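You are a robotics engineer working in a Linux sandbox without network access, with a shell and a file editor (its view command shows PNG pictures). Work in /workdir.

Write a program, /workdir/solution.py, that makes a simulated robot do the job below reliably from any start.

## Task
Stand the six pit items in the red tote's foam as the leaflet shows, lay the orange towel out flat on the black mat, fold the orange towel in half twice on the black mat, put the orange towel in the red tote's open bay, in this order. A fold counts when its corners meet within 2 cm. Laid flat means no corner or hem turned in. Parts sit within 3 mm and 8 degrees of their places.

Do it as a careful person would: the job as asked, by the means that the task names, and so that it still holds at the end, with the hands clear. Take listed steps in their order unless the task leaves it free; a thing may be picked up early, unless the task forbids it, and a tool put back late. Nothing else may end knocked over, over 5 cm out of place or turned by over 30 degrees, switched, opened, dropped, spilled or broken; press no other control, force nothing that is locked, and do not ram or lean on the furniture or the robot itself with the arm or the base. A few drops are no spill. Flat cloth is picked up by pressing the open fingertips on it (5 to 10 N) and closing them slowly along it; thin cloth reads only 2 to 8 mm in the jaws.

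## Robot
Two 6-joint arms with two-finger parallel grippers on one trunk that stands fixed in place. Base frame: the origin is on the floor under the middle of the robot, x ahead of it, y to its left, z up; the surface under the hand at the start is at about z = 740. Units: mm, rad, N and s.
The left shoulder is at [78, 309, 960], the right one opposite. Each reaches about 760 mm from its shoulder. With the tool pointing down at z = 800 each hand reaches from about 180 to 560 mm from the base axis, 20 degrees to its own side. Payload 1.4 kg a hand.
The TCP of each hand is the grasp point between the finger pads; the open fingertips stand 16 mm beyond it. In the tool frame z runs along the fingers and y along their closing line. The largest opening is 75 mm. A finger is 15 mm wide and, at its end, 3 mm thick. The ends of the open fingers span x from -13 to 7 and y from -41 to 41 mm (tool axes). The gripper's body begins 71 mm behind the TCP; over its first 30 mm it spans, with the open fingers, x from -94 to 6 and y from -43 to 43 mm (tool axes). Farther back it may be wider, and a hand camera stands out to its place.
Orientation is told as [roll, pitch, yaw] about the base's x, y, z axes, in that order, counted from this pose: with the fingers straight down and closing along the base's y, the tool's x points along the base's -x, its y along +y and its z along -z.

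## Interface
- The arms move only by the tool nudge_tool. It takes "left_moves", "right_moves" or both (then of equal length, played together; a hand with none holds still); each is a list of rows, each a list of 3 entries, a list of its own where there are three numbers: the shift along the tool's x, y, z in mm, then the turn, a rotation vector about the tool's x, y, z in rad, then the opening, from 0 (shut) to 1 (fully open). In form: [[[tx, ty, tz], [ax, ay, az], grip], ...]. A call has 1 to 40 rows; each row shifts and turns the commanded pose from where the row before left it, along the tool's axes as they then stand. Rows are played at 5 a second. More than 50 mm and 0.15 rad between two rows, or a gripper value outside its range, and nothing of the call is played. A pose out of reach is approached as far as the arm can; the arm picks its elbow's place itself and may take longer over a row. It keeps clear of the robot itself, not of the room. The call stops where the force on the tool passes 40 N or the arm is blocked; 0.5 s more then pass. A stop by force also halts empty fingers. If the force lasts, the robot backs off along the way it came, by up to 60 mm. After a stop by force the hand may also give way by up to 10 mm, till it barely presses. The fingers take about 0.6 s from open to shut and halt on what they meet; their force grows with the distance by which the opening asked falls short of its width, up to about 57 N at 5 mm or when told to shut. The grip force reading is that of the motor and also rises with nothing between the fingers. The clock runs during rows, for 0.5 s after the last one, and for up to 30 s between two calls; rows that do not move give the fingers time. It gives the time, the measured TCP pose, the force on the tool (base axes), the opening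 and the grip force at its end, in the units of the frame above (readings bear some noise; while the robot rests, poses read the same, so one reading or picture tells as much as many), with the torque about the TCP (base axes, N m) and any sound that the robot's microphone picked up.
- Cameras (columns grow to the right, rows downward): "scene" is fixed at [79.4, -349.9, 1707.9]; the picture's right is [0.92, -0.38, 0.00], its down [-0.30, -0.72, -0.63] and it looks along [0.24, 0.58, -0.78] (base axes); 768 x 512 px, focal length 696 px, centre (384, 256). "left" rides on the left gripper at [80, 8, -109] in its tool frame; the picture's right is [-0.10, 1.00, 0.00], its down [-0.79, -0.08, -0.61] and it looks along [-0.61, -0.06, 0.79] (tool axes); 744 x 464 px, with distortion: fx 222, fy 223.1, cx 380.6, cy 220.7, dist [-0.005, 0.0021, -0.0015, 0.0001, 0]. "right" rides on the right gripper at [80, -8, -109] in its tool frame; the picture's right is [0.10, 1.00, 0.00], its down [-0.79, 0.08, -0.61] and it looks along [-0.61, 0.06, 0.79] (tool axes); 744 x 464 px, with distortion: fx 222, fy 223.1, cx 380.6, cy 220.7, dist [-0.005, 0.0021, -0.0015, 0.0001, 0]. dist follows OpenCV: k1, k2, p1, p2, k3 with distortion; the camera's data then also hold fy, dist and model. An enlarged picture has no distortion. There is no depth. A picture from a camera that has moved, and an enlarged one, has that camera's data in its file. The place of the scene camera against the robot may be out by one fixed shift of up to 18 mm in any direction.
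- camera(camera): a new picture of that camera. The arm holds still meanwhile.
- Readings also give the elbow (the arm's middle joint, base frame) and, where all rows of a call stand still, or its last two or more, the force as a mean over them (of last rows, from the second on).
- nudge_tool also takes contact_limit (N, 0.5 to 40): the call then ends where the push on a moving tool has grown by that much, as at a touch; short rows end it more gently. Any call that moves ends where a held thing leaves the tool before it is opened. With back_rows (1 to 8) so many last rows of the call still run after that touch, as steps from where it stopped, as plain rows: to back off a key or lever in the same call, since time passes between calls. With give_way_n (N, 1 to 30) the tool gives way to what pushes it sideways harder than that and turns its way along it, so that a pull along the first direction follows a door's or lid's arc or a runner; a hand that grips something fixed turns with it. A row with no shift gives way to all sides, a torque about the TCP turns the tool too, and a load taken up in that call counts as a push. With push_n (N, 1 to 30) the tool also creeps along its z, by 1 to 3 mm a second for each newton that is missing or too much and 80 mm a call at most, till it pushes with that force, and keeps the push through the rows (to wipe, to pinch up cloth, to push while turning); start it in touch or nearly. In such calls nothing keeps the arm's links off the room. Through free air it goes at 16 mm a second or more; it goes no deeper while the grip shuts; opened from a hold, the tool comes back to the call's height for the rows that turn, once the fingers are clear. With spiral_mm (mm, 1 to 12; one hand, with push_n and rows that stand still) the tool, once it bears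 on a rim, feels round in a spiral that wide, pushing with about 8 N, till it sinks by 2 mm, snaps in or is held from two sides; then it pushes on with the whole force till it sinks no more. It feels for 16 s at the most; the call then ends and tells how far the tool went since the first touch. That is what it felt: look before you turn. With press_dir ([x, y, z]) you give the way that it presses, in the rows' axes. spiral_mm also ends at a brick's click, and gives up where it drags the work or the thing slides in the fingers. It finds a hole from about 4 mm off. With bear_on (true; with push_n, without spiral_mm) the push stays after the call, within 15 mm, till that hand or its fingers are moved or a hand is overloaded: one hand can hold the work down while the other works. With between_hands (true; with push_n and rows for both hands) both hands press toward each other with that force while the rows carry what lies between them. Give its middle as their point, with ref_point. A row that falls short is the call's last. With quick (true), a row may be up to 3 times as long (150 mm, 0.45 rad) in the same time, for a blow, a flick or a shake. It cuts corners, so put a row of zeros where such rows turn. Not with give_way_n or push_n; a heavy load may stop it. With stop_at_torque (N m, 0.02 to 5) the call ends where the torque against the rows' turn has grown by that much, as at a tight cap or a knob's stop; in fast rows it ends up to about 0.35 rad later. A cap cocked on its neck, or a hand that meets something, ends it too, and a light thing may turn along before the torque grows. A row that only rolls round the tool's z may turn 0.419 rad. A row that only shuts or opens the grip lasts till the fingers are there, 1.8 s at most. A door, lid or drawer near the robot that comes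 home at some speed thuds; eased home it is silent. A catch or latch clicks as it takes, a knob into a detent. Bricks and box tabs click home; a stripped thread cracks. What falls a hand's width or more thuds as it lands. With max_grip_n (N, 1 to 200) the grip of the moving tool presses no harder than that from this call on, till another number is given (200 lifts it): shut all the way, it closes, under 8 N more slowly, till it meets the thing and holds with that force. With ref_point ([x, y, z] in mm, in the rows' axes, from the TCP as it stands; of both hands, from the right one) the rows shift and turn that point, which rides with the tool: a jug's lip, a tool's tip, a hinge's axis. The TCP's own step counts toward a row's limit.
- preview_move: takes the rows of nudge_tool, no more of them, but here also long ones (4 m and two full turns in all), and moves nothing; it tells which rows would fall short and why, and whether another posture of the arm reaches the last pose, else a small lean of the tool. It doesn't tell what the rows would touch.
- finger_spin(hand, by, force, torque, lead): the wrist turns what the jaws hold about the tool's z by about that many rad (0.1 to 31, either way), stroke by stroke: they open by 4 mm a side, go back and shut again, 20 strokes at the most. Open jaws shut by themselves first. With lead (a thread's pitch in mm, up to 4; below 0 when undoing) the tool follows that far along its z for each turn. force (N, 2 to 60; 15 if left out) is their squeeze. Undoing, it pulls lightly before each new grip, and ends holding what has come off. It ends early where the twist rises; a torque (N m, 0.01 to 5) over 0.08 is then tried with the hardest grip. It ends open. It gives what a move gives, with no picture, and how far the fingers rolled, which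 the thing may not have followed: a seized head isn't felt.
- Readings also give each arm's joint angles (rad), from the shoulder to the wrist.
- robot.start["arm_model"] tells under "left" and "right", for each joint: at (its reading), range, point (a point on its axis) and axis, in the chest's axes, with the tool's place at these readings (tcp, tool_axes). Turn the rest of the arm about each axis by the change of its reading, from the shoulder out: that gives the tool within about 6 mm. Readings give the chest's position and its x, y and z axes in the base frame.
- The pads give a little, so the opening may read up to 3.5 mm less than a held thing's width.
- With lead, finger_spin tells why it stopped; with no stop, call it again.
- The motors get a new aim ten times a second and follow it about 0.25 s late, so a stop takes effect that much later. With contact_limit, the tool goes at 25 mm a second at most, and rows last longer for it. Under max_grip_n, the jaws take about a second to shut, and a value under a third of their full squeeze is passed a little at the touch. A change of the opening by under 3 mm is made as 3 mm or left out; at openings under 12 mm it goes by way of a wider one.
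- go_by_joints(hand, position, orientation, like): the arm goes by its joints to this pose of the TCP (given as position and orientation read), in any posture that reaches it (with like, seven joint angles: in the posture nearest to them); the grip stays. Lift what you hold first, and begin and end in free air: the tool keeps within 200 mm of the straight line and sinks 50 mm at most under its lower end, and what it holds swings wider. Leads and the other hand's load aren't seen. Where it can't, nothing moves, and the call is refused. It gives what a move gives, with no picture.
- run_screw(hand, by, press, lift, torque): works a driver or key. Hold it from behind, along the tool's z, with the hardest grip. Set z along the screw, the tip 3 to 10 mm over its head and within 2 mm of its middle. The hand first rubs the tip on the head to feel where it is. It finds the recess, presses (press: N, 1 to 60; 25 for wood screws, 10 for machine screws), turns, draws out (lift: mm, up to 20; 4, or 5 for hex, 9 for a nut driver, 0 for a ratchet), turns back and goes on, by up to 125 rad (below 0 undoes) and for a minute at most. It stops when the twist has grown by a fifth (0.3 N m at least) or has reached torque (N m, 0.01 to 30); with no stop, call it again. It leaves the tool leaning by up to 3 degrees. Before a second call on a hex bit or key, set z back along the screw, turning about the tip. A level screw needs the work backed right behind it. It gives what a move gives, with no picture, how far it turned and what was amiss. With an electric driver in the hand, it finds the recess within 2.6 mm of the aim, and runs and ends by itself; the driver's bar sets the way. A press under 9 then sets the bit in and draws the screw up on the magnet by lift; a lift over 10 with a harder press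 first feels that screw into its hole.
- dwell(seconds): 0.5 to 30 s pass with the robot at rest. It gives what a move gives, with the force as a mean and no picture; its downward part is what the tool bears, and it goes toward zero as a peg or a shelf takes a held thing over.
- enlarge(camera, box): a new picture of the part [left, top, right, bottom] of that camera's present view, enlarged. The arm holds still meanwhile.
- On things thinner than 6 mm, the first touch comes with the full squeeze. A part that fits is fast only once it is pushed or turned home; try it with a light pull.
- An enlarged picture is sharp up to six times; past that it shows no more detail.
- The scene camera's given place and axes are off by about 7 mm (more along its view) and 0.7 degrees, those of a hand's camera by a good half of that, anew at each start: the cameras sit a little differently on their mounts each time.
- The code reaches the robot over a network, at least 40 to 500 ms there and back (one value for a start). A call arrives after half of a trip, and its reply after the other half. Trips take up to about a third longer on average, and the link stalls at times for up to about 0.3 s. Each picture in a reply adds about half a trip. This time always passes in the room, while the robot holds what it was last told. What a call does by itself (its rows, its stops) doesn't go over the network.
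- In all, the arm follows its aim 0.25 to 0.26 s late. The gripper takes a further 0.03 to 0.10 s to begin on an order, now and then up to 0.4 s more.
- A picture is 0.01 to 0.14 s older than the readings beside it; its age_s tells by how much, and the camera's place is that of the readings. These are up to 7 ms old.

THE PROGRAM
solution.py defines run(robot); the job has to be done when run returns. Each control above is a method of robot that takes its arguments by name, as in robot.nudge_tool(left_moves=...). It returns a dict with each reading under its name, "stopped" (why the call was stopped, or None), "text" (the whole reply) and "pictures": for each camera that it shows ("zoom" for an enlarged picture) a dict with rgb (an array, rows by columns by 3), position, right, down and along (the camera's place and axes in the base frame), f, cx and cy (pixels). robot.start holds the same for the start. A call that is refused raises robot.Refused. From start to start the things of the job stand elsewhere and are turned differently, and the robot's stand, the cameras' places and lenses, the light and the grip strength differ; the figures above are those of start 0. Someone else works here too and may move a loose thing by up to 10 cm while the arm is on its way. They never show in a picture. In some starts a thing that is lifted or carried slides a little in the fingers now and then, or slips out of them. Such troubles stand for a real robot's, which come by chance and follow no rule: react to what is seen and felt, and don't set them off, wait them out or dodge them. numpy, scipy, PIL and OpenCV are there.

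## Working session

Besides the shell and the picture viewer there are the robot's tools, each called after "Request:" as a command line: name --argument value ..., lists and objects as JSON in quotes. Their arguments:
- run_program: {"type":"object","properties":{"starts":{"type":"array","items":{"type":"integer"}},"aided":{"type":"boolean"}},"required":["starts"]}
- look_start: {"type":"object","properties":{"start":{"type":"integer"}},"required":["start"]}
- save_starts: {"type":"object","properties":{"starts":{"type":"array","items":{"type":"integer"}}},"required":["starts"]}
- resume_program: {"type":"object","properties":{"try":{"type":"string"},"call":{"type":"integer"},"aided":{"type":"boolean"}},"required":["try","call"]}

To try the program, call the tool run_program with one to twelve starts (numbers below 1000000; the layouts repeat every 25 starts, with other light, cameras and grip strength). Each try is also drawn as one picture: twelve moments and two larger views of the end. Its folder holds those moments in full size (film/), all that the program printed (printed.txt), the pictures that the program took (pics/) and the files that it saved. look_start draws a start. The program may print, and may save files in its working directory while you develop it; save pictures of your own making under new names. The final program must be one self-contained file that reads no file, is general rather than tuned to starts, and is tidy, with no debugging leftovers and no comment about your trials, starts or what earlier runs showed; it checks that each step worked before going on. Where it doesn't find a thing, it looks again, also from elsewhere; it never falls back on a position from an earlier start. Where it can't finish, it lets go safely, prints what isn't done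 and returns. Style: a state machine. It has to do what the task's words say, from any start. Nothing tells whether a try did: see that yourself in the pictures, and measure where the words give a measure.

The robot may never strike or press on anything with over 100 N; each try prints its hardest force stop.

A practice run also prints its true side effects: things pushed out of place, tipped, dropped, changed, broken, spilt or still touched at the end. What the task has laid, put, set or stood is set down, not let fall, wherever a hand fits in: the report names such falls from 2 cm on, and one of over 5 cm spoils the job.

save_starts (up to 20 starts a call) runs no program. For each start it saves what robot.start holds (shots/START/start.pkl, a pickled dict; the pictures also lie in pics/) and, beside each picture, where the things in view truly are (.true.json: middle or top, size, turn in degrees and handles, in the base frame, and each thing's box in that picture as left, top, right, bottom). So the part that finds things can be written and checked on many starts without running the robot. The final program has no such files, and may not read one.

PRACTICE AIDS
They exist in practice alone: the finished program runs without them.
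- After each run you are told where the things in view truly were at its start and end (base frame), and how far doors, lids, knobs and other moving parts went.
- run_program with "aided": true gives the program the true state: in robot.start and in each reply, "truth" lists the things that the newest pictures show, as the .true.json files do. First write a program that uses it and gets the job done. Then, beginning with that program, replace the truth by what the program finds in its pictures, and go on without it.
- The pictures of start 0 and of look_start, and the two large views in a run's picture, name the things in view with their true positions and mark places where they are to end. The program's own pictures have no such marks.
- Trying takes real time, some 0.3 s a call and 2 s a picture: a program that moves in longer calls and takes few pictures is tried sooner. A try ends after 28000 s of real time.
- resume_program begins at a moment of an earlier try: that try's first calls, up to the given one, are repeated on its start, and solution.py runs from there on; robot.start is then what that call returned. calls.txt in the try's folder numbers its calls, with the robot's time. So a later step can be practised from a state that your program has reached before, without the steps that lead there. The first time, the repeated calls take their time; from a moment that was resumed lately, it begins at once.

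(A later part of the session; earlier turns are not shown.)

```bash
cd /workdir; cat src/50_towel.py src/55_folding.py src/90_main.py
```

```text
# ---------------------------------------------------------------- laying the towel flat

HEM = 30.0
HANGS = {SHORT_SIDE: 390.0, LONG_SIDE: 270.0, DIAGONAL: 190.0}      # how deep the towel hangs from such a line
BRISK = 110


@dataclass
class Edge:
    """A line on the table, or many: its middle, and the heading across it that leads away from the robot."""
    middle: np.ndarray
    away: float

    @classmethod
    def grid(cls, xs, ys, degrees):
        x, y, away = choices(xs, ys, np.radians(degrees))
        return cls(np.column_stack([x, y]), away)

    def __getitem__(self, index):
        return Edge(self.middle[index], self.away[index])

    @property
    def along(self):
        """Heading from the right hand's end to the left one's."""
        return self.away + np.pi / 2

    def mark(self, hand, span, ahead=0.0, z=0.0):
        beside = SIDE[hand] * span / 2 * bearing(self.along)
        return at_height(self.middle + beside + np.asarray(ahead)[..., None] * bearing(self.away), z)

    def marks(self, span, *steps):
        """Each hand's marks for steps given as distance beyond the line, and height."""
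        return {hand: np.array([self.mark(hand, span, *step) for step in steps]) for hand in HANDS}


class Spreader:
    """States that lay the towel flat. However it is held, a corner hangs lowest, and that lies free once the towel is
    drawn over the mat. So round by round the hands get from the heap to one corner, to two, and to those of an edge.
    Taken by the free corners of an edge, the towel is laid out toward the robot."""

    def __init__(self, rig, cloth, then):
        self.rig, self.cloth, self.then = rig, cloth, then
        self.edge = self.width = self.depth = self.spread = self.corners = self.held = self.goal = None
        self.kept, self.let_go = {}, []
        self.rounds = 0
        self.chance = np.random.default_rng(0)
        self.done = False

    def burden(self, ways, outline):
        """How hard it is for the hands to go these ways, and how far an outline lies off the mat."""
        return (sum(self.cloth.strain(hand, way).max(0) for hand, way in ways.items())
                + sum((off_mat(places).max(0) / 12) ** 2 for places in outline.values()))

    def begin(self):
        """Chooses which edge of the flat towel faces the robot, and where."""
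        plans = []
        for away, width, depth in ((0, LONG_SIDE, SHORT_SIDE), (90, SHORT_SIDE, LONG_SIDE)):
            lines = Edge.grid(np.arange(-50.0, 1, 5), np.arange(-40.0, 41, 5), [away])
            edges = Edge(lines.middle - depth / 2 * bearing(lines.away), lines.away)
            costs = length(lines.middle) / 30 + depth / 200 + self.burden(
                edges.marks(width - 2 * HEM, (HEM, 0), (depth + 25, depth)), edges.marks(width, (0, 0), (depth, 0)))
            plans.append((costs.min(), edges[costs.argmin()], width, depth))
        _, self.edge, self.width, self.depth = min(plans, key=lambda plan: plan[0])
        return self.inspect

    def inspect(self):
        self.spread = self.cloth.survey(np.zeros(2))
        self.done = not self.kept and self.spread.is_neat(0) and off_mat(self.spread.rim).max() < 15
        if self.done or self.rounds >= 40:
            return self.then if self.done else None
        self.rounds += 1
        return self.choose

    def choose(self):
        """Two corners if they are worth it, one to drag such a pair into reach, or else one to hang the towel from."""
        rig, spread = self.rig, self.spread
        grasps = self.grasps([corner for corner in spread.corners
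                              if all(length(corner.place - kept.place) > 70 for kept in self.kept.values())])
        grasps += [(0.0, hand, corner, rig.joints(hand)) for hand, corner in self.kept.items()]
        grasps = grasps or self.grasps([Corner(place, heading(spread.rim.mean(0) - place), 2.3, 15.0, 9.0)
                                        for place in spread.rim[::60]])
        if not grasps:
            raise StepFailed("no hand reaches the towel")
        cost, hand, corner, _ = min(grasps, key=lambda grasp: grasp[0] + self.risk(grasp[2]) + 2 * self.was_held(grasp[2]))
        plans = [(3 + 5 * spread.area / (LONG_SIDE * SHORT_SIDE) + self.risk(corner), self.trail, {hand: corner}, None)]
        for cost, hand, corner, q in grasps:
            for mate in (mate for mate in spread.corners if length(mate.place - corner.place) > 70):
                total = cost + self.pair_cost(corner, mate)
                plans += [(total + more + 0.03 * max(50 - rig.arms_apart(hand, q, other_q), 0), self.take_pair,
                           {hand: corner, other: mate}, None)
                          for more, other, taken, other_q in grasps if taken is mate and other != hand
                          and SIDE[hand] * unit(corner.place - mate.place) @ unit(rig.root("left") - rig.root("right"))[:2] > -0.2]
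                goal = self.edge.mark(OTHER[hand], self.width - 2 * HEM, HEM + 20, 25)
                if length(goal[:2] - corner.place) > 80:
                    plans.append((total + 2 + length(goal[:2] - corner.place) / 300, self.drag, {hand: corner}, goal))
        _, state, self.corners, self.goal = min(plans, key=lambda plan: plan[0])
        return state

    def grasps(self, corners):
        """The cost, hand, corner and posture of each pinch that can be made."""
        pinches = [(*self.cloth.pinch_pose(hand, corner), hand, corner) for hand in HANDS for corner in corners]
        return [(cost / 2, hand, corner, self.rig.solve(hand, goal @ FROM_TIPS)[0])
                for goal, cost, hand, corner in pinches if cost < NEVER]

    def risk(self, corner):
        return 3 * min(corner.doubt, 1) + 0.1 * corner.doubt + self.chance.uniform(0, 0.3 + self.rounds / 20)

    def was_held(self, corner):
        return any(length(corner.place - place) < 45 for place in self.let_go)

    def overhang(self, a, b):
        """How far the towel lies beyond the line through two corners; nothing does if a free hem joins them."""
        beyond = (self.spread.rim - a.place) @ axes(heading(b.place - a.place))[1]
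        return min(beyond.max(), -beyond.min())

    def pair_cost(self, a, b):
        """How unlike the wanted edge two corners are. It shares one corner with any other line that was held."""
        again = self.was_held(a) + self.was_held(b)
        return (self.risk(a) + self.risk(b) + min(self.overhang(a, b) / 50, 2) + abs(length(a.place - b.place) - self.width) / 200
                + ((0, 1.5, 1.5) if self.held == self.width else (1.5 * bool(self.held), 0, 4))[again])

    def free_hands(self):
        """Lets go of a kept corner that is not among the chosen ones."""
        for hand, corner in self.kept.items():
            if self.corners.get(hand) is not corner:
                self.cloth.release(hand)
        self.kept = {}

    def take_corner(self):
        (hand, corner), = self.corners.items()
        self.free_hands()
        self.rig.rest(OTHER[hand])
        if not self.rig.holds(hand):
            self.cloth.pinch(hand, corner)
        return hand

    def drag(self):
        """Slides the towel by a corner to where the other hand can take that."""
        hand = self.take_corner()
        self.cloth.sweep({hand: [self.goal + 15 * UP, self.goal]}, speed=20)
        self.cloth.release(hand)
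        self.held, self.let_go = None, []
        return self.inspect

    def trail(self):
        """Hangs the towel from a corner and draws it out to its length, with an end in the reach of each hand."""
        hand, cloth = self.take_corner(), self.cloth
        steps = (-60, 470), (220, 200), (370, 25)
        lines = Edge.grid(np.arange(-120.0, 121, 15), np.arange(-195.0, 196, 15), np.arange(0, 360, 10))
        ends = lines.marks(0, (-10, 0), (380, 0))[hand]
        costs = (self.burden({hand: lines.marks(0, *steps)[hand]}, {hand: 1.2 * ends})
                 + np.min([cloth.strain(each, ends[0]) + cloth.strain(OTHER[each], ends[1]) for each in HANDS], 0))
        self.held = None
        return self.lay_down({hand: lines[costs.argmin()].marks(0, *steps)[hand]}, BRISK)

    def take_pair(self):
        a, b = self.corners.values()
        self.free_hands()
        kept = any(map(self.rig.holds, HANDS))
        self.cloth.pinch_edge(self.corners)
        span = self.cloth.stretch()
        self.held = min(HANGS, key=lambda line: abs(line - 2.5 * HEM - span))
        clean = not kept and max(a.doubt, b.doubt) < 1 and self.overhang(a, b) < 35 and length(a.place - b.place) > self.width - 70
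        return self.lay_out if clean and self.held == self.width else self.draw_out

    def draw_out(self):
        """Lays the towel down as far as the hands get, so that the corners that hang lowest lie in reach."""
        span, depth = self.cloth.span() - 10, HANGS[self.held]
        lines = Edge.grid(np.arange(-160.0, 41, 10), np.arange(-220.0, 221, 10), np.arange(-90, 91, 15))
        turn = wrap(lines.along - heading(self.rig.root("left") - self.rig.root("right")))
        keepers = sorted((hand for hand in HANDS if self.corners[hand].doubt < 1),
                         key=lambda hand: self.corners[hand].doubt - length(self.rig.root(hand)) / 1000)[:1]
        bottom = lines.marks(100 if self.held == DIAGONAL else span, (50, 0))
        reach = sum(self.cloth.strain(OTHER[hand], bottom[hand][0]) for hand in keepers if self.held != self.width)
        plans = []
        for drawn in (depth - 15) * np.array([0.55, 0.7, 0.85, 1]):
            steps = (-80, depth + 25), (80, depth - 125), (drawn, max(depth - drawn - 15, 25)), (drawn, 22)
            costs = (reach + self.burden(lines.marks(span, (0, 0), *steps), lines.marks(span + 60, (-10, 0), (drawn + 25, 0)))
                     - drawn / 100 + length(lines.middle - self.edge.middle) / 200 + (turn / 1.1) ** 4)
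            plans.append((costs.min(), lines[costs.argmin()].marks(span, *steps)))
        return self.lay_down(min(plans, key=lambda plan: plan[0])[1], BRISK, keepers)

    def lay_out(self):
        steps = (self.depth + 25, self.depth + 20), (self.depth - 100, self.depth - 130), (12, 22)
        return self.lay_down(self.edge.marks(self.cloth.span() - 8, *steps))

    def lay_down(self, ways, speed=48, keepers=()):
        """Lays the towel along the ways and lets go, but for a corner that is likely to be needed again."""
        cloth = self.cloth
        cloth.lay(ways, speed)
        places = {hand: cloth.tips(hand)[:2] + cloth.flap(hand) for hand in ways}
        self.let_go = list(places.values())
        self.kept = {hand: replace(self.corners[hand], place=places[hand], doubt=self.corners[hand].doubt + 0.2) for hand in keepers}
        cloth.release(*set(ways) - set(keepers))
        return self.inspect

    def recover(self):
        """Lowers what the hands hold onto the mat."""
        rig, cloth = self.rig, self.cloth
        holders = [hand for hand in HANDS if rig.holds(hand)]
        for hand in set(HANDS) - set(holders):
            rig.let_go(hand)
        if holders:
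            cloth.sweep({hand: [at_height(np.clip(cloth.tips(hand)[:2], 70 - MAT_HALF, MAT_HALF - 70), z)
                                for z in (cloth.tips(hand)[2], 45.0)] for hand in holders})
            cloth.release(*holders)
        rig.blocks.pop("towel", None)
        self.held, self.kept, self.let_go = None, {}, []
        return self.inspect
# ---------------------------------------------------------------- folding the towel and stowing it

LAY_UNDER = ((-75, 305), (55, 165), (140, 85), (110, 95))
BRING_BACK = ((130, 45, 75), (25, 15, 48), (15, 0, 24))
HEM_PINCH = np.array([22.0, -45.0])
HEM_LANDING = np.array([-42.0, -45.0])
ARC = ((15, 50, 0), (60, 110, 0), (130, 145, -0.2), (200, 125, -0.4))
LAND = ((90, 30, 55), (25, 0, 33))
PINCH_TILT, LANDING_TILT = 0.175, -0.44
ROLL_OUT = ((1, 0, 12), (3, 0, 24), (6, 0, 36), (12, 0, 45), (22, 2, 45), (32, 10, 45), (35, 30, 45), (30, 65, 45))
BACK_OUT = ((3, 3, 18), (6, 6, 26), (9, 9, 34), (12, 12, 42), (0, 14, 42), (-12, 22, 42), (-20, 50, 42), (-20, 80, 42))
RIDGE_OPENING, RIDGE_TILT, SCOOP_TILT = 55.0, 0.78, 1.05


class Folder:
    """States that fold the flat towel twice and put it in the bay. For the first fold it is lifted by its near hem,
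    the far hem is laid down under it, and the held corners are brought back onto that. For the second, one end is
    pinched against a finger that stands on the mat, and carried over."""

    def __init__(self, rig):
        self.rig, self.cloth = rig, ClothHands(rig)
        self.spreader = Spreader(rig, self.cloth, self.take_hem)
        self.begin = self.spreader.begin
        self.spread = self.place = self.toward = self.line = self.hand = self.grip = self.mate = None
        self.folds = 0
        self.done = False

    def undone(self):
        steps = ["lay the towel flat", "fold the towel", "fold the towel again", "put the towel in the bay"]
        return steps[self.spreader.done + self.folds + self.done:]

    @property
    def layers(self):
        return 2 ** self.folds

    def take_hem(self):
        spread, self.folds = self.spreader.spread, 0
        self.cloth.pinch_edge({hand: spread.corner_near(spread.box_corner(0.0, -1, SIDE[hand]), 40) for hand in HANDS})
        return self.lay_under

    def lay_under(self):
        """Lays the lower half down away from the robot, as well in line with the bay as the hands reach."""
        span = LONG_SIDE - sum(abs(self.cloth.flap(hand)[1]) for hand in HANDS) - 4
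        lines = Edge.grid(np.arange(-150.0, -39, 5), np.arange(-25.0, 26, 5), [0])
        costs = (self.spreader.burden(lines.marks(span, (0, 0), *LAY_UNDER), lines.marks(LONG_SIDE + 20, (0, 0)))
                 + length(lines.middle) / 150)
        self.line = lines[costs.argmin()]
        self.cloth.lay(self.line.marks(span, *LAY_UNDER))
        return self.bring_back

    def bring_back(self):
        """Brings the held corners down on the lower ones, which are looked at anew on the way."""
        rig, cloth = self.rig, self.cloth
        mates = {hand: self.line.mark(hand, LONG_SIDE)[:2] for hand in HANDS}
        for within, short, z in BRING_BACK:
            for hand in HANDS:
                seen = [corner.place for corner in Spread([rig.look(hand)]).corners
                        if length(corner.place - mates[hand]) < within and np.cos(corner.inward + SIDE[hand] * np.pi / 4) > 0.8]
                mates[hand] = min(seen, key=lambda place: place[0], default=mates[hand])
            last = cloth.sweep({hand: [at_height(mates[hand] - cloth.flap(hand) + [short, 0], z)] for hand in HANDS}, speed=12)
        for hand in HANDS:
            rig.settle(hand, last[hand] @ FROM_TIPS, within=3, tries=1)
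        cloth.release(*HANDS)
        self.place, self.folds = sum(mates.values()) / 2 + [SHORT_SIDE / 4, 0], 1
        return self.check_folds

    def check_folds(self):
        """A fold whose corners do not meet has a larger outline than it should."""
        self.spread = self.cloth.survey(self.place, self.layers)
        self.place, self.toward, _ = self.spread.box(np.pi / 2)
        if not self.spread.is_neat(self.folds):
            self.folds = 0
            raise StepFailed("the corners of the fold do not meet")
        return self.take_ridge if self.folds == 2 else self.take_end

    def choose_hand(self, frames, opening):
        """The hand for which the way through the frames is easier; the other one is put to rest."""
        grips = {hand: self.cloth.choose_grip(hand, np.array(frames), opening) for hand in HANDS}
        self.hand = min(HANDS, key=lambda hand: grips[hand][1])
        self.grip = grips[self.hand][0]
        self.rig.rest(OTHER[self.hand])
        self.cloth.hover(self.hand, frames[0] @ self.grip, opening)
        return self.hand

    def seen_corner(self, place, within):
        return Spread([self.rig.look(self.hand)], self.layers).corner_near(place, within).place

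    def take_end(self):
        corner, self.mate = (self.spread.corner_near(self.spread.box_corner(self.toward, end, 1), 40).place for end in (-1, 1))
        places = at_height([corner, self.mate] + np.array([HEM_PINCH, HEM_LANDING]) @ axes(self.toward), np.array([0, 35]))
        frames = tilted(places, self.toward, [PINCH_TILT, LANDING_TILT])
        hand = self.choose_hand(frames, PINCH_OPENING)
        goal = shifted(frames[0] @ self.grip, at_height(self.seen_corner(corner, 25) - corner, 0.0))
        if not self.cloth.pinch_at(hand, goal):
            raise StepFailed("the fingers did not get the towel's end")
        return self.carry_over

    def carry_over(self):
        """Brings the held end down on the other one, which is looked at anew on the way, and lets it roll out."""
        rig, cloth, hand = self.rig, self.cloth, self.hand
        ahead, z, tilt = np.transpose(ARC)
        places = at_height(cloth.tips(hand)[:2] + ahead[:, None] * bearing(self.toward), z)
        cloth.steer({hand: tilted(places, self.toward, tilt) @ self.grip})
        for within, short, z in LAND:
            self.mate = self.seen_corner(self.mate, within)
            place = at_height(self.mate + (HEM_LANDING - [short, 0]) @ axes(self.toward), z)
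            last = cloth.steer({hand: [tilted(place, self.toward, LANDING_TILT) @ self.grip]}, speed=12)
        rig.settle(hand, last[hand] @ FROM_TIPS, within=2, tries=2)
        cloth.slip_off({hand: self.toward}, ROLL_OUT)
        self.place, self.folds = self.mate - [95, 65] @ axes(self.toward), 2
        return self.check_folds

    def way_to_bay(self):
        """Frames that draw the package by its ridge over the rim and to the far end of the bay."""
        bay = self.rig.calibration.tote @ flat_pose(*BAY_MIDDLE, np.pi / 2)
        return bay @ tilted([(240, 0, 40), (180, 0, 62), (60, 0, 62), (-30, 0, 50), (-72, 0, 30), (-72, 0, 16)], 0.0, RIDGE_TILT)

    def ridge_frame(self):
        """Where the open fingertips are when the lower one lies under the bulge of the second fold."""
        ahead, beside = axes(self.toward) @ (self.spread.rim - self.place).T
        ridge = np.percentile(ahead[abs(beside) < 25], 25)
        ahead, z = RIDGE_OPENING / 2 * bearing(SCOOP_TILT) + [ridge, 0]
        return tilted(at_height(self.place + ahead * bearing(self.toward), z), self.toward, SCOOP_TILT)

    def take_ridge(self):
        """Slides one finger along the mat up to the ridge and closes the other down on it."""
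        rig, cloth = self.rig, self.cloth
        hand = self.choose_hand([self.ridge_frame(), *self.way_to_bay()[1::2]], RIDGE_OPENING)
        self.spread = self.spread.confirmed_by(rig.look(hand))
        goal, back = self.ridge_frame() @ self.grip, at_height(-22 * bearing(self.toward), 0.0)
        cloth.poise(hand, shifted(goal, back), RIDGE_OPENING)
        rig.lower(hand, shifted(goal @ FROM_TIPS, back - 3 * UP))
        rig.shift(hand, -1.5 * back, speed=6)
        openings = np.linspace(RIDGE_OPENING, 0, 10)[[*range(1, 10), -1, -1]]
        to_lower_finger = -np.sign(goal[2, 1]) * goal[:3, 1] @ rig.calibration.base[:3, :3]
        rig.play({hand: shifted(rig.aim[hand], (RIDGE_OPENING - openings)[:, None] / 2 * to_lower_finger)}, {hand: openings})
        rig.shift(hand, back + 40 * UP, speed=12)
        cloth.take_hold(hand, goal)
        return self.draw_into_bay

    def draw_into_bay(self):
        self.cloth.steer({self.hand: self.way_to_bay()[:2] @ self.grip})
        self.rig.look(self.hand)
        frames = self.way_to_bay()
        self.cloth.steer({self.hand: frames[2:] @ self.grip})
        toward = heading(frames[-1, :3, 0])
        self.cloth.slip_off({self.hand: toward}, BACK_OUT)
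        self.place = frames[-1, :2, 3] + 75 * bearing(toward)
        return self.check_bay

    def check_bay(self):
        rig = self.rig
        rig.blocks.pop("towel", None)
        self.spread = self.cloth.survey(self.place, self.layers)
        rim = carry(inverse(rig.calibration.tote), at_height(self.spread.rim, 0.0))[:, :2]
        if (abs(rim - BAY_MIDDLE) > BAY_HALF + 5).any():
            raise StepFailed("the towel is not all in the bay")
        self.done = True
        return None

    def recover(self):
        state = self.spreader.recover()
        return self.check_folds if self.folds else state
# ---------------------------------------------------------------- the state machine

class Settler:
    """States that find the mat and the tote and calibrate the hands' cameras."""

    def __init__(self, rig):
        self.rig = rig
        self.done = False

    def undone(self):
        return [] if self.done else ["find the mat and the tote"]

    def begin(self):
        rig = self.rig
        if not rig.calibrate([rig.snapshot(camera) for camera in ("scene",) + HANDS]):
            raise StepFailed("no picture shows the mat and the tote")
        return self.look_at_fingers

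    def look_at_fingers(self):
        rig = self.rig
        for hand in HANDS:
            tips = np.vstack([finger_points(rig.width(hand), side)[:24] for side in (1, -1)])
            rig.calibration.see_fingers(rig.look(hand, carry(rig.tool(hand), tips)), rig.width(hand))
        self.done = True
        return None

    def recover(self):
        """Raises the hands a little, for another view."""
        rig = self.rig
        rig.play({hand: between(rig.aim[hand], shifted(rig.aim[hand], 40 * UP), 20) for hand in HANDS})
        return self.begin


def run_states(machine, patience):
    """Steps through a machine's states; after a failed step it goes on with the machine's recovery."""
    state = machine.begin
    while state is not None and patience > 0:
        try:
            state = state()
        except StepFailed as failure:
            print(f"Setback: {failure}.")
            state, patience = machine.recover, patience - 1


def free_hands(rig):
    for hand in HANDS if rig.calibration is not None else ():
        try:
            rig.let_go(hand)
        except StepFailed as failure:
            print(f"Setback: {failure}.")


def run(robot):
    rig = Rig(robot)
    machines = [(Settler(rig), 4), (Packer(rig), 30), (Folder(rig), 20)]
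    for machine, patience in machines:
        run_states(machine, patience)
        if machine.undone():
            free_hands(rig)
            break
    undone = [step for machine, _ in machines for step in machine.undone()]
    print("Not done: " + "; ".join(undone) + "." if undone else "The pit kit is packed.")
```

```bash
cd /workdir; cat src/40_items.py
```

```text
# ---------------------------------------------------------------- standing the items in the foam

ITEM_GRIP_N = 35
PICK_PLAY, RELEASE_PLAY = 16.0, 8.0
TOTE_ROOM_X, TOTE_ROOM_Y = 30.0, 26.0      # how far the tote can slide before it meets the leaflet or the mat


def grasps_of(item):
    """Tool poses in the item's frame, as [like turn of the item, kind of grasp], with each kind's width and cost."""
    kinds = []
    for azimuth in np.arange(0, 2 * np.pi / item.symmetry - 0.01, np.pi / 2):
        width = 2 * (item.half[0] if item.round else abs(turn_about(2, azimuth)[:2, 1] @ item.half))
        for lean, back in itertools.product(np.radians(np.arange(-180, 180, 7.5)), (0, 9)):
            if width < FULL_OPENING - 10:
                tool = pose([0, -9 * (item.symmetry == 1), item.grip_height], tool_turn(azimuth, lean))
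                kinds.append((tool @ pose([0, 0, -back]), round(width), back / 15 + width / 100))
    tools, widths, costs = map(np.array, zip(*kinds))
    return flat_pose(0, 0, np.arange(item.symmetry) * 2 * np.pi / item.symmetry)[:, None] @ tools, widths, costs


def block_of(item, frame):
    if frame[2, 2] > 0.95:
        return Block(frame, item.half, item.height)
    points = carry(frame, item.points)
    middle, sides, degrees = cv2.minAreaRect(np.float32(points[:, :2]))
    return Block(flat_pose(*middle, np.radians(degrees)), (sides[0] / 2, sides[1] / 2), points[:, 2].max())


def like_turn(item, frame, wanted):
    """Among the poses in which the item looks as in this one, the one turned most like the wanted pose."""
    count = 360 if item.round else item.symmetry
    frames = frame @ flat_pose(0, 0, np.arange(count) * 2 * np.pi / count)
    return frames[np.sum(frames[:, :3, :3] * wanted[:3, :3], (1, 2)).argmax()]


@dataclass
class Transfer:
    """One pick and place; the grasp is the tool's pose in the item's frame."""
    hand: str
    grasp: np.ndarray
    width: float
    start: np.ndarray
    end: np.ndarray
    into_pocket: bool


class Packer:
    """States that stand the six items in the foam; each state gives the next one."""

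    def __init__(self, rig):
        self.rig = rig
        self.poses = {}
        self.item = self.transfer = self.tote_home = None
        self.drawn_out = False
        self.setbacks = Counter()
        self.chance = np.random.default_rng(0)

    def undone(self):
        return [f"stand the {name} in the foam" for name in ITEMS if name not in self.rig.filled]

    def begin(self):
        rig = self.rig
        pictures = [rig.look(camera, MAT_CORNERS, margin=8) for camera in ("scene",) + HANDS]
        self.tote_home = rig.calibration.tote
        self.survey(pictures, 0.5)
        heap = towel_heap(pictures)
        if heap is not None:
            rig.blocks["towel"] = heap
        return self.choose

    def choose(self):
        waiting = [item for name, item in ITEMS.items() if name not in self.rig.filled and self.setbacks[name] < 12]
        if not waiting:
            return self.finish
        for self.item in waiting:
            if self.item.name not in self.poses:
                return self.search
        swept = self.swept_by_tote()
        in_the_way = [item for item in waiting
                      if swept is not None and swept.across(carry(self.poses[item.name], item.points)).min() < 0]
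        if swept is not None and not in_the_way:
            return self.draw_tote_out
        self.item = (in_the_way or waiting)[0]
        self.transfer = self.plan(swept)
        return self.hover

    def search(self):
        rig, item = self.rig, self.item
        if self.setbacks[item.name] and self.check_seat(self.view_pocket(self.pocket(item)), item):
            return self.choose
        for hand, target in rig.lookouts():
            rig.go(hand, rig.viewpoint(hand, target, 300), opening=FULL_OPENING)
            rig.look(hand)
            picture = rig.look(hand, target + at_height(ring(8) * 190, 0.0))
            self.survey([picture], 0.6)
            sure, frame = find_item(picture, item, rig.calibration.tote, tipped=True)
            if sure > 0.3 and self.examine(hand, item, frame):
                return self.choose
        self.setbacks[item.name] += 5
        raise StepFailed(f"the {item.name} is nowhere to be seen")

    def hover(self):
        rig, item, transfer = self.rig, self.item, self.transfer
        tool = transfer.start @ transfer.grasp
        tool[2, 3] = carry(transfer.start, item.points)[:, 2].max() + FINGERTIP + 20
        rig.go(transfer.hand, tool, opening=FULL_OPENING)
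        self.survey([rig.look(transfer.hand)], 0.68)
        if not self.examine(transfer.hand, item, self.poses[item.name]):
            raise StepFailed(f"the {item.name} is not where it was seen")
        self.note(item, like_turn(item, self.poses[item.name], transfer.start))
        if length(carry(self.poses[item.name] - transfer.start, item.points)).max() < 7:
            return self.pick
        self.setbacks[item.name] += 0.4
        return self.choose

    def pick(self):
        rig, item, transfer, hand = self.rig, self.item, self.transfer, self.transfer.hand
        tool = self.poses[item.name] @ transfer.grasp
        rig.grip(hand, transfer.width + PICK_PLAY)
        rig.settle(hand, shifted(tool, (rig.tool(hand)[2, 3] - tool[2, 3] - 10) * UP), within=3.5, tries=3)
        if rig.lower(hand, tool):
            raise StepFailed(f"the fingers met something on their way down to the {item.name}")
        rig.settle(hand, tool, within=1.3, tries=3)
        rig.grip(hand, transfer.width - 1, rows=3, max_grip_n=ITEM_GRIP_N)
        rig.grip(hand, 0)
        if not -4.5 < rig.width(hand) - transfer.width < 2.5:
            raise StepFailed(f"the fingers did not close on the {item.name}")
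        grasp = inverse(self.poses[item.name]) @ rig.tool(hand)
        across = carry(inverse(grasp), item.points)[:, 1]
        self.forget(item)
        self.hold(grasp @ pose([0, (across.min() + across.max()) / 2, 0]))
        rig.lift(hand, 25)
        return self.carry_over

    def carry_over(self):
        rig, hand = self.rig, self.transfer.hand
        self.check_hold()
        goal = self.end_tool(32 if self.transfer.into_pocket else 18)
        rig.make_way(hand, goal)
        rig.glide(hand, goal)
        self.look_in_hand()
        return self.insert if self.transfer.into_pocket else self.set_down

    def insert(self):
        rig, hand = self.rig, self.transfer.hand
        depth = FOAM_TOP - POCKET_FLOOR
        for attempt in range(4):
            if rig.pose_costs(hand, self.end_tool(4)[None], rig.width(hand))[0] >= NEVER:
                raise StepFailed(f"the {self.item.name} sits badly in the fingers")
            rig.settle(hand, self.end_tool(depth + 7), within=1.5)
            self.look_in_hand()
            rig.settle(hand, self.end_tool(depth + 2), within=0.6)
            rig.shift(hand, -24 * UP, speed=3, contact_limit=8)
            if self.height_left() > 3.5:
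                rig.shift(hand, -20 * UP, speed=3, contact_limit=6)
            if attempt and self.height_left() > 3.5:
                rig.play({hand: [rig.aim[hand]] * 2}, push_n=8, spiral_mm=4, press_dir=(-rig.tool(hand)[2, :3]).tolist())
            self.check_hold()
            if self.height_left() < 7:
                return self.release
            rig.lift(hand, 22)
            rig.calibration.loosen("tote", [1, 1, 0.005])
        raise StepFailed(f"the {self.item.name} does not go into its pocket")

    def set_down(self):
        self.rig.settle(self.transfer.hand, self.end_tool(6), within=2, tries=3)
        self.rig.shift(self.transfer.hand, -14 * UP, speed=3, contact_limit=6)
        return self.release

    def release(self):
        rig, item, transfer, hand = self.rig, self.item, self.transfer, self.transfer.hand
        plays = [play for play in (24, 16, 12) if rig.clearance(hand, rig.joints(hand), ("table", "foam", "rim"),
                                                                transfer.width + play) > 2]
        rig.grip(hand, transfer.width + max(plays, default=RELEASE_PLAY), rows=3)
        rig.load[hand] = None
        rig.lift(hand, item.height + 15)
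        rig.calibration.loosen("tote", [0.7, 0.7, 0.004])
        self.note(item, transfer.end)
        if transfer.into_pocket:
            rig.filled.add(item.name)
        self.survey([rig.look(hand)], 0.68, but=item)
        if transfer.into_pocket and not self.check_seat(hand, item):
            raise StepFailed(f"the {item.name} is not seated")
        self.setbacks[item.name] += 0.6
        return self.choose

    def draw_tote_out(self):
        self.drag_tote(shifted(self.tote_home, self.tote_shift()), lift=6)
        self.drawn_out = True
        return self.choose

    def finish(self):
        rig = self.rig
        hand = self.view_pocket(rig.calibration.tote @ flat_pose(*FOAM_MIDDLE, 0, FOAM_TOP))
        seated = [self.check_seat(hand, ITEMS[name]) for name in sorted(rig.filled)]
        return self.slide_tote_back if all(seated) else self.choose

    def slide_tote_back(self):
        shift = (self.rig.calibration.tote - self.tote_home)[:3, 3]
        if self.drawn_out and length(shift) > 45 and self.setbacks["tote"] < 3:
            self.setbacks["tote"] += 1
            self.drag_tote(shifted(self.tote_home, [TOTE_ROOM_X, TOTE_ROOM_Y / 2, 0]), lift=0)
        return None

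    def recover(self):
        """Sets down what is still held, lets go and rises."""
        rig = self.rig
        if self.item is not None:
            self.setbacks[self.item.name] += 1
        for hand in HANDS:
            if rig.holds(hand) and self.transfer.into_pocket:
                return self.put_aside
            rig.let_go(hand)
        return self.choose if self.tote_home is not None else self.begin

    def put_aside(self):
        rig, transfer = self.rig, self.transfer
        transfer.into_pocket = False
        rig.lift(transfer.hand, 20)
        frames = self.relay_poses(replace(self.item, symmetry=1), False)
        costs = rig.pose_costs(transfer.hand, frames @ transfer.grasp, transfer.width + PICK_PLAY)
        transfer.end = frames[(costs + frames[:, 1, 3] / 500).argmin()]
        return self.carry_over

    def pocket(self, item):
        return self.rig.calibration.tote @ flat_pose(*item.middle, 0, POCKET_FLOOR)

    def note(self, item, frame):
        self.poses[item.name] = frame
        self.rig.blocks[item.name] = block_of(item, frame)

    def forget(self, item):
        self.poses.pop(item.name, None)
        self.rig.blocks.pop(item.name, None)
        self.rig.filled.discard(item.name)

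    def survey(self, pictures, least, but=None):
        """Notes the waiting items that the pictures show in a new place."""
        for name, item in ITEMS.items():
            if name not in self.rig.filled and item is not but:
                sure, frame = max((find_item(picture, item, self.rig.calibration.tote) for picture in pictures),
                                  key=lambda match: match[0])
                if sure > least and (name not in self.poses or self.rig.blocks[name].across(frame[:3, 3]) > 0):
                    self.note(item, frame)

    def examine(self, hand, item, frame):
        """Finds the item anew in an enlarged picture of its place; tells whether it is there."""
        picture = self.rig.look(hand, carry(frame, item.points), margin=25)
        sure, found = find_item(picture, item, self.rig.calibration.tote, tipped=True, expected=frame)
        self.forget(item)
        if sure > 0.45 or sure > 0.35 and length((found - frame)[:3, 3]) < 6:
            self.note(item, found)
        return item.name in self.poses

    def view_pocket(self, pocket):
        rig, hand = self.rig, self.rig.nearest_hand(pocket[:3, 3])
        rig.go(hand, rig.viewpoint(hand, pocket[:3, 3], self.chance.uniform(200, 280)), opening=FULL_OPENING)
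        rig.look(hand)
        return hand

    def check_seat(self, hand, item):
        """Whether the item stands upright and fully down in its pocket, as far as it is in sight."""
        rig = self.rig
        picture = rig.look(hand, carry(self.pocket(item), item.points), margin=25)
        seat = self.pocket(item)
        for name in rig.filled - {item.name}:
            if length(self.poses[name][:2, 3] - picture.eye[:2]) < length(seat[:2, 3] - picture.eye[:2]):
                picture.hide_hull(carry(self.pocket(ITEMS[name]), ITEMS[name].points), 1)
        frame, fit = fit_item(picture, item.sunk(), seat, np.diag(np.square([0.02, 0.02, 0.02, 0.6, 0.6, 1.5])))
        seated = (fit.share > 0.45 and abs(frame[2, 3] - seat[2, 3]) < 3.5 and frame[2, 2] > np.cos(np.radians(7))
                  or picture.shows(picture.project(carry(seat, item.sunk().points))).mean() < 0.4 and item.name in rig.filled)
        self.forget(item)
        if seated:
            self.note(item, seat)
            rig.filled.add(item.name)
        return seated

    def grasp_costs(self, hand, frames, play):
        """For each pose of the item and kind of grasp: what it costs, and with which like turn."""
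        grasps, widths, extra = grasps_of(self.item)
        tools = frames[:, None, None] @ grasps
        costs = np.zeros(tools.shape[:-2]) + extra
        for width in set(widths):
            costs[..., widths == width] += self.rig.pose_costs(hand, tools[:, :, widths == width], width + play,
                                                               (self.item.name,))
        return costs.min(1), costs.argmin(1)

    def relay_poses(self, item, tipped, barred=None):
        """Poses on free parts of the mat where the item can be set down and taken anew."""
        spots = at_height(np.array(list(itertools.product(np.arange(-135, 136, 30), np.arange(-200, 201, 40)))), 10.0)
        room = self.rig.distance(spots, (item.name, "table"))
        if barred is not None:
            room = np.minimum(room, barred.across(spots))
        frames = []
        for rest, span in item.resting_poses(tipped):
            free = spots[room >= min(length(carry(rest, item.points)[:, :2]).max() + 15, room.max())]
            for spot in self.chance.permutation(free)[:10 if tipped else 24]:
                frames += [flat_pose(*spot[:2], yaw) @ rest for yaw in np.arange(0, span - 0.1, np.pi / 6)]
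        return np.array(frames)

    def plan(self, barred):
        """The first transfer of the cheapest chain that ends in the pocket, or else off the barred area."""
        item, start = self.item, self.poses[self.item.name]
        grasps, widths, _ = grasps_of(item)
        stops = [(start[None], PICK_PLAY), (self.pocket(item)[None], RELEASE_PLAY)]
        for enough in (2.5, NEVER / 2):
            frames = np.concatenate([part for part, _ in stops])
            costs, turns = np.stack([np.concatenate([self.grasp_costs(hand, *stop) for stop in stops], 1)
                                     for hand in HANDS], 2)
            costs += min(0.3 * int(self.setbacks[item.name]), 1.5) * self.chance.random(costs.shape)
            costs[1] += 2 * np.arccos(-grasps[0, :, 2, 2]) ** 2
            to_go = np.where(np.arange(len(frames)) == 1, 0.0, NEVER)
            for _ in range(3):
                to_go[2:] = (costs[2:] + (costs + to_go[:, None, None]).min(0)).min((1, 2)) + 1.0
            if barred is not None:
                to_go[1], to_go[2:] = NEVER, length(frames[2:, :3, 3] - start[:3, 3]) / 300
            total = costs[0] + costs + to_go[:, None, None]
            end, hand, kind = np.unravel_index(total.argmin(), total.shape)
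            if total.min() < enough:
                taken, put = (grasps[int(turns[i, hand, kind]), kind] for i in (0, end))
                return Transfer(HANDS[hand], taken, widths[kind], start, frames[end] @ put @ inverse(taken), end == 1)
            stops.append((self.relay_poses(item, start[2, 2] < 0.9, barred), PICK_PLAY))
        raise StepFailed(f"no grasp takes the {item.name} to its pocket")

    def hold(self, grasp):
        self.transfer.grasp = grasp
        self.rig.load[self.transfer.hand] = carry(inverse(grasp), self.item.points[::4])

    def check_hold(self):
        if self.rig.width(self.transfer.hand) < self.transfer.width - 8:
            raise StepFailed(f"the {self.item.name} slipped")

    def look_in_hand(self):
        """Measures how the item sits between the fingers."""
        rig, item, hand = self.rig, self.item, self.transfer.hand
        self.check_hold()
        rig.look(hand)
        points = carry(rig.tool(hand) @ inverse(self.transfer.grasp), item.points[item.points[:, 2] < 53])
        picture = rig.look(hand, np.vstack([points, points - 15 * UP]), margin=22)
        tool = rig.tool(hand)
        axes = np.kron(np.eye(2), tool[:3, :3])

        def refit(frame, slid):
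            doubt = [0.012, 0.05 * slid, 0.012, 2 * slid, 0.7, 2 * slid]
            return fit_item(picture, item, frame, axes @ np.diag(np.square(doubt)) @ axes.T)

        believed = tool @ inverse(self.transfer.grasp)
        (frame, fit), (slid_frame, slid_fit) = refit(believed, 1), refit(refit(believed, 4)[0], 1)
        if slid_fit.matched > 1.1 * fit.matched and slid_fit.share > fit.share:
            frame, fit = slid_frame, slid_fit
        if fit.share > 0.4:
            self.hold(inverse(frame) @ tool)

    def end_tool(self, above=0.0):
        end = self.transfer.end
        if self.transfer.into_pocket:
            end = like_turn(self.item, self.pocket(self.item), end)
        return shifted(end @ self.transfer.grasp, above * UP)

    def height_left(self):
        return (self.rig.tool(self.transfer.hand) - self.end_tool())[2, 3]

    def tote_shift(self):
        """The least shift of the tote that brings all pockets out from under the robot's shoulder plate."""
        shifts = np.array([(0, 0, 0)] + [(TOTE_ROOM_X, y, 0) for y in range(-30, 160, 2)], float)
        points = np.vstack([carry(self.tote_home @ flat_pose(*item.middle, 0), item.points) for item in ITEMS.values()])
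        room = self.rig.obstacles()["trunk"].across(points + shifts[:, None]).min(1)
        return shifts[np.argmax(np.minimum(room, 10) - 0.02 * length(shifts) - 8 * (length(shifts) > 45))]

    def swept_by_tote(self):
        """The area that has to be free for drawing the tote out; None if it can stay where it is."""
        if self.drawn_out or not self.tote_shift().any():
            return None
        return Block(shifted(self.tote_home, self.tote_shift()), tuple(TOTE_HALF + 18), RIM_TOP)

    def drag_tote(self, goal, lift):
        """Slides the tote to a pose by a grip on its rim, which is lifted a little to get it onto the mat."""
        rig = self.rig
        grasps = np.array([pose([x, TOTE_HALF[1] - 1.5, RIM_TOP], tool_turn(azimuth, lean))
                           for x in range(-30, 100, 15) for azimuth in (0, np.pi) for lean in (-0.25, 0, 0.25, 0.5)])
        costs = np.array([rig.pose_costs(hand, np.array([rig.calibration.tote, goal])[:, None] @ grasps, 26, ("rim",))
                          for hand in HANDS]).sum(1) + abs(grasps[:, 0, 3] + 15) / 100
        side, best = np.unravel_index(costs.argmin(), costs.shape)
        if costs.min() >= NEVER:
            raise StepFailed("no hand reaches the tote's rim")
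        hand = HANDS[side]
        rig.go(hand, shifted(rig.calibration.tote @ grasps[best], 40 * UP), opening=26)
        rig.look(hand)
        tool = rig.calibration.tote @ grasps[best]
        rig.settle(hand, shifted(tool, 28 * UP), within=3, tries=3)
        if rig.lower(hand, tool):
            raise StepFailed("the fingers met something on their way down to the rim")
        rig.settle(hand, tool, within=1.5, tries=3)
        rig.grip(hand, 0, rows=3, max_grip_n=ITEM_GRIP_N)
        grasp = inverse(rig.calibration.tote) @ rig.tool(hand)
        rig.shift(hand, 2.7 * lift * UP, speed=6)
        for height in (lift, 0):
            blocked = rig.lower(hand, shifted(goal @ grasp, height * UP), limit=20)
            if not blocked:
                rig.settle(hand, shifted(goal @ grasp, height * UP), within=2.5, tries=1)
            tote = rig.tool(hand) @ inverse(grasp)
            rig.calibration.move_tote([*tote[:2, 3], heading(tote[:, 0])])
            rig.look(hand)
            grasp = inverse(shifted(rig.calibration.tote, tote[2, 3] * UP)) @ rig.tool(hand)
            if blocked:
                break
        rig.let_go(hand)
        rig.calibration.loosen("tote", [3, 3, 0.02])
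        rig.look(hand)
        for name in rig.filled:
            self.note(ITEMS[name], self.pocket(ITEMS[name]))
        if length((rig.calibration.tote - goal)[:2, 3]) > 9:
            raise StepFailed("the tote did not follow")
```

```bash
cd /workdir/dev; cat ttrace.py full.py tw.py e15.py seq.py harness.py build.py T
```

```text
LIMIT=2700; VERB=0
def tw(tag=''):
    r=wtruth('orange towel')
    if r is None: return
    c,o=r; dbg('TOWEL',tag,c.astype(int).tolist(),o); return c
def film(rig,tag='',cam='scene'):
    if 'orange towel' not in SPY.truth: return
    p=rig.look(cam); return tw(tag)
def _wrapc(cls,n,after=None,before=None):
    f=getattr(cls,n)
    def g(self,*a,**k):
        if before: before(self,*a,**k)
        r=f(self,*a,**k)
        if after: after(self,r,*a,**k)
        return r
    setattr(cls,n,g)
def _cs(c):
    r=wtruth('orange towel'); return f'({c.place[0]:.0f},{c.place[1]:.0f} {c.doubt:.1f}{"T" if r and length(r[0][:,:2]-c.place).min()<11 else ""})'
_wrapc(Spread,'__init__',lambda s,r,*a,**k:VERB and (dbg('  SPREAD area %.2f open %d'%(s.area/112000,s.open_ended.sum()),*map(_cs,s.corners)),tw()))
_wrapc(ClothHands,'take_hold',before=lambda s,h,T:dbg('  PINCH',h,T[:2,3].round(),'closing',np.degrees(heading(T[:3,1])).round(),'lean',np.degrees(np.arcsin(-T[2,0])).round(),'width',s.rig.width(h),'tips',s.tips(h).round(),'true',*_near(T[:2,3])))
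_wrapc(ClothHands,'stretch',lambda s,r,*a,**k:(dbg('  SPAN',r),film(s.rig,'stretched')))
def gap(tag):
    if 'orange towel' not in SPY.truth: return
    c=wtruth('orange towel')[0]; c=c[np.lexsort((c[:,2],(c[:,1]-c[:,1].min())//200))]; g=max(length(a[:2]-b[:2]) for a in c for b in c)
    dbg('   GAP',tag,*([int(g),(c[1:]-c[0]).astype(int).tolist()] if g<150 else ['pairs',(c[1::2]-c[::2]).astype(int).tolist()]),'at',c[0])
_wrapc(ClothHands,'steer',lambda s,r,ways,*a,**k:(VERB or max(length(r[h][:3,3]-s.tips(h)) for h in ways)>25) and dbg('  steered',*[f'{h[0]} {r[h][:3,3].round()} {s.tips(h).round()} bend {np.degrees(length(s.bend[h].ravel())):.0f} w{s.rig.width(h)}' for h in ways]))
_wrapc(ClothHands,'survey',lambda s,r,*a,**k:(dbg('  BOX %.2f'%(r.area/112000),*[np.round(x) for x in r.box(np.pi/2)[::2]],*map(_cs,r.corners)),tw(),gap('survey') if len(a)>1 else 0))
def _near(p):
    r=wtruth('orange towel')
    return [] if r is None else [(c-at_height(p,0.)).round().astype(int).tolist() for c in r[0] if length(c[:2]-p)<110]
_wrapc(Spread,'corner_near',lambda s,r,*a:dbg('  corner',r.place.round(),'true-seen',*_near(r.place)))
_wrapc(Spread,'is_neat',lambda s,r,f:dbg('  NEAT',f,r,'cut',[int(length(s.rim-s.box_corner(0.,*e)).min()) for e in itertools.product((-1,1),repeat=2)]))
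def _rs(machine,patience):
    state=machine.begin
    while state is not None and patience>0 and time.time()-SPY.t0<LIMIT:
        it=getattr(machine,'item',None)
        dbg('STATE',state.__name__,it.name if it else '',wtruth(it.name) if it else '','call',SPY.n,'real %.0f'%(time.time()-SPY.t0))
        try: state=state()
        except StepFailed as failure:
            print(f"Setback: {failure}."); state,patience=machine.recover,patience-1
run_states=_rs
def _trace(cls):
    for n,f in list(vars(cls).items()):
        if n in('begin','choose','search','hover','pick','carry_over','insert','set_down','release','draw_tote_out','finish','slide_tote_back','recover','put_aside'):
            def g(self,f=f,n=n):
                it=getattr(self,'item',None); dbg('STATE',n,it.name if it else '',wtruth(it.name) if it else ''); return f(self)
            setattr(cls,n,g)
_plan=Packer.plan
def _plan2(self,*a):
    t=time.time(); tr=_plan(self,*a); T=tr.start@tr.grasp; E=tr.end@tr.grasp
    dbg('PLAN',self.item.name,tr.hand,'lean',np.degrees(np.arcsin(-T[2,0])),np.degrees(np.arcsin(-E[2,0])),'w',tr.width,tr.into_pocket,tr.start[:3,3],tr.start[2,:3],'->',tr.end[:3,3],tr.end[2,:3],time.time()-t); return tr
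Packer.plan=_plan2
_fi=fit_item
def fit_item(p,it,F,cov):
    G,fit=_fi(p,it,F,cov)
    who=sys._getframe(1).f_code.co_name
    if who!='find_item': dbg('    ',who,it.name,fit.matched,fit.share,np.degrees(fit.change[:3]),fit.change[3:],'mid',carry(G,np.array([[0,0,it.height/2]]))[0],'tilt',np.degrees(np.arccos(min(1,G[2,2]))),wtruth(it.name))
    return G,fit
_fd=find_item
def find_item(p,it,tote,tipped=False,expected=None):
    c,F=_fd(p,it,tote,tipped,expected)
    if tipped: dbg('     find',it.name,c,*(() if F is None else (carry(F,np.array([[0,0,it.height/2]]))[0],F[2,:3])),wtruth(it.name))
    return c,F
_run=run
@harness
def run(robot):
    _run(robot)
def prep(robot):
    rig=Rig(robot); rig.filled=set(ITEMS)
    run_states(Settler(rig),2)
    P=Packer(rig)
    for it in ITEMS.values(): P.note(it,P.pocket(it))
    for h in HANDS: rig.look(h)
    for it in ITEMS.values(): P.note(it,P.pocket(it))
    return rig
def peek(rig,tag): rig.snapshot('scene'); return tw(tag)
def holding(robot):
    rig=prep(robot); F=Folder(rig); S=F.spreader; S.begin(); C=F.cloth
    for h in HANDS:
        if 1<rig.width(h)<25: rig.opening[h]=0; C.take_hold(h,rig.tool(h)@inverse(FROM_TIPS))
    return rig,F,S,C
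def shake(rig,offs,n,hands=HANDS):
    offs=np.vstack([np.tile(offs,(n,1)),np.zeros((2,3))]); R=rig.calibration.base[:3,:3]
    r=rig.play({h:shifted(rig.aim[h],(offs*[1,SIDE[h],1])@R) for h in hands},quick=True)
    peek(rig,f'just {r}'); rig.call('dwell',seconds=1.5); peek(rig,f'after {offs[:4].tolist()} w {[rig.width(h) for h in hands]}')
@harness
def run(robot):
    F=Folder(prep(robot)); F.spreader.then=None; run_states(F,2); print(F.undone())
LIMIT=1100
"""seq.py cols scale run... : top view at every survey, with the pinches that followed"""
from top import *
import re
ims=[]
for run in sys.argv[3:]:
    run,_,sl=run.partition(':'); L=open(glob.glob(f'/workdir/runs/{run}/log.txt')[0]).read().split('\n'); cams=[]; mine=[]; on=False; y=0
    for l in L:
        if l.startswith(('STATE inspect','STATE check_')): cams=[]; on=True
        m=re.match(r'\s*\[(\d+)\] camera camera=(left|right)',l)
        if m and on: cams.append(m[1])
        if l.startswith('  BOX') and cams: mine.append(top('/'.join([run]+cams))); on=False; y=45; cv2.putText(mine[-1],l.split()[1],(5,y),0,0.8,(255,255,255),2)
        m=re.match(r'\s*PINCH (\w+) \[\s*(\S+)\s+(\S+)\s*\] closing (\S+)',l)
        if m and mine:
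            c=np.array([float(m[2]),float(m[3])]); d=26*bearing(np.radians(float(m[4])))
            cv2.line(mine[-1],*[[int(290-p[1]),int(230-p[0])] for p in (c-d,c+d)],(255,255,0) if m[1]=='left' else (0,0,255),3)
        if mine and not on and l.startswith(('STATE','  SPAN','Setb')): y+=24; cv2.putText(mine[-1],l.split()[1] if l[:4]!='Setb' else l[9:50],(5,y),0,0.7,(255,255,255),2)
    ims+=eval(f'mine[{sl.replace("-",":") or ":"}]')
mont(ims,int(sys.argv[1]),'/tmp/m.png',float(sys.argv[2]))
import sys, os, time, pickle, traceback, io
class Spy:
    def __init__(s, robot):
        s.r = robot; s.start = robot.start; s.Refused = robot.Refused; s.n = 0; s.truth = {}; s.t0=time.time(); s.rig=None
        s.upd(robot.start); s.log=open('log.txt','w',buffering=1)
    def upd(s, r):
        for t in r.get('truth') or []: s.truth[t['name']] = t
    def __getattr__(s, name):
        def f(**k):
            t = time.time(); r = getattr(s.r, name)(**k); s.n += 1; s.upd(r)
            o = f'  [{s.n}] {name} '
            for h in ('left','right'):
                if h+'_moves' in k and name=='nudge_tool':
                    o += f"{h[0]}x{len(k[h+'_moves'])} p{r[h+'_position']} F{r[h+'_wrist_force']} w{r[h+'_gripper_width']} g{r[h+'_grip_force']} "
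            o += ' '.join(f'{a}={b}' for a, b in k.items() if not a.endswith('_moves'))
            extra=[l for l in r['text'].split('\n') if not l.startswith(('left_','right_','time_s','chest','taken','enlarged','head pan')) and 'joints allow' not in l]
            s.log.write(o + f" t={r.get('time_s')} real={time.time()-t:.1f} {r['stopped'] or ''} {extra or ''}\n")
            return r
        return f
SPY=None
def dbg(*a): SPY.log.write(' '.join(str(np.round(x,2) if isinstance(x,(np.ndarray,float)) else x) for x in a)+'\n')
def keep(name,obj): pickle.dump(obj,open(name+'.pkl','wb'))
def picdump(p): return dict(camera=p.camera,rgb=p.rgb.astype(np.uint8),focal=p.focal,centre=p.centre,dist=p.dist,frame=p.frame,hidden=p.hidden,locked=p.locked)
def wtruth(name):
    if name not in SPY.truth or 'black mat' not in SPY.truth: return None
    m=SPY.truth['black mat']; W=inverse(flat_pose(m['top'][0],m['top'][1],np.radians(m['yaw']+90),742.)); t=SPY.truth[name]
    if 'own_corners' in t: return carry(W,np.array(t['own_corners'])).round(), t['lies_open']
    return carry(W,np.array([t['centre']]))[0].round(1), t['yaw']-m['yaw']-90, t['tilt']
_see=Calibration.see_station
def _see2(self,p,*a,**k):
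    f=_see(self,p,*a,**k)
    if SPY and SPY.n: dbg(f'     fix {p.camera} {f.matched} {f.share:.2f} d',np.degrees(f.change[:3]).round(1),f.change[3:6].round(1),'sd',np.sqrt(np.diag(f.cov))[3:6].round(1),'tote',self['tote'].round(2))
    return f
Calibration.see_station=_see2
_reg=Rig.register
def _reg2(self,p,*a,**k):
    _reg(self,p,*a,**k)
    d=picdump(p); d['covered']=cv2.imencode('.png',p.covered)[1]; d['truth']=dict(SPY.truth); d['base']=self.calibration.base
    d['tools']={h:self.tool(h) for h in HANDS}; d['widths']={h:self.width(h) for h in HANDS}; d['tote']=self.calibration.tote
    d['rgb']=cv2.imencode('.png',d['rgb'])[1]; d['hidden']=cv2.imencode('.png',d['hidden'])[1]
    keep(f'p{SPY.n:03d}_{p.camera}',d)
    return p
Rig.register=_reg2
_init=Rig.__init__
def _init2(self,robot): _init(self,robot); SPY.rig=self
Rig.__init__=_init2
def harness(fn):
    def run(robot):
        global SPY
        np.set_printoptions(suppress=True,linewidth=200)
        SPY = Spy(robot); out=sys.stdout; sys.stdout=SPY.log
        try: fn(SPY)
        except Exception: SPY.log.write(traceback.format_exc()); out.write(traceback.format_exc()[-200:])
        sys.stdout=out; [print(l.strip()[:150]) for l in open('log.txt') if l.startswith(('Setback','Not done','The pit'))]; print('real %.0f s'%(time.time()-SPY.t0))
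    return run
import glob,sys,symtable,builtins,ast,re
parts=[open(f).read().rstrip()+'\n' for f in sorted(glob.glob('/workdir/src/*.py'))]
code='\n\n'.join(parts)
open('/workdir/dev/lib.py','w').write(code)
def check(code):
    top=symtable.symtable(code,'s','exec')
    known={s.get_name() for s in top.get_symbols() if s.is_assigned() or s.is_imported() or s.is_namespace()}|set(dir(builtins))
    def walk(t):
        for s in t.get_symbols():
            if s.is_referenced() and (s.is_global() or t is top) and s.get_name() not in known|{'self'}: print('UNDEFINED',s.get_name(),'in',t.get_name())
        for c in t.get_children(): walk(c)
    walk(top)
    tree=ast.parse(code)
    defined=set(re.findall(r'def (\w+)',code))|set(re.findall(r'^    (\w+)(?:, (?:\w+))* ?[:=]',code,re.M))
    for n in ast.walk(tree):
        if isinstance(n,ast.Attribute) and isinstance(n.ctx,ast.Store): defined.add(n.attr)
    for n in ast.walk(tree):
        if isinstance(n,ast.Attribute) and n.attr not in defined:
            v=n.value; nm=v.id if isinstance(v,ast.Name) else v.attr if isinstance(v,ast.Attribute) else None
            if nm in('self','rig','picture','calibration','item','transfer','cloth'): print('NO ATTR',nm,n.attr,n.lineno)
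if len(sys.argv)>1:
    if sys.argv[1]!='final':
        code+='\n\n'+open('/workdir/dev/harness.py').read()+''.join('\n\n'+open(f).read() for f in sys.argv[1:])
    open('/workdir/solution.py','w').write(code)
    compile(code,'solution.py','exec')
check(code)
#!/bin/bash
for f in /workdir/runs/$1*/log.txt; do echo "== $f"; grep -v "^ *\[\|fix \|^ *[~^]*$" $f | sed 's/, /,/g;s/\.\([] ]\)/\1/g;s/  */ /g' | awk '$0!=p{print} {p=$0}' | cut -c1-${2:-170}; done
```

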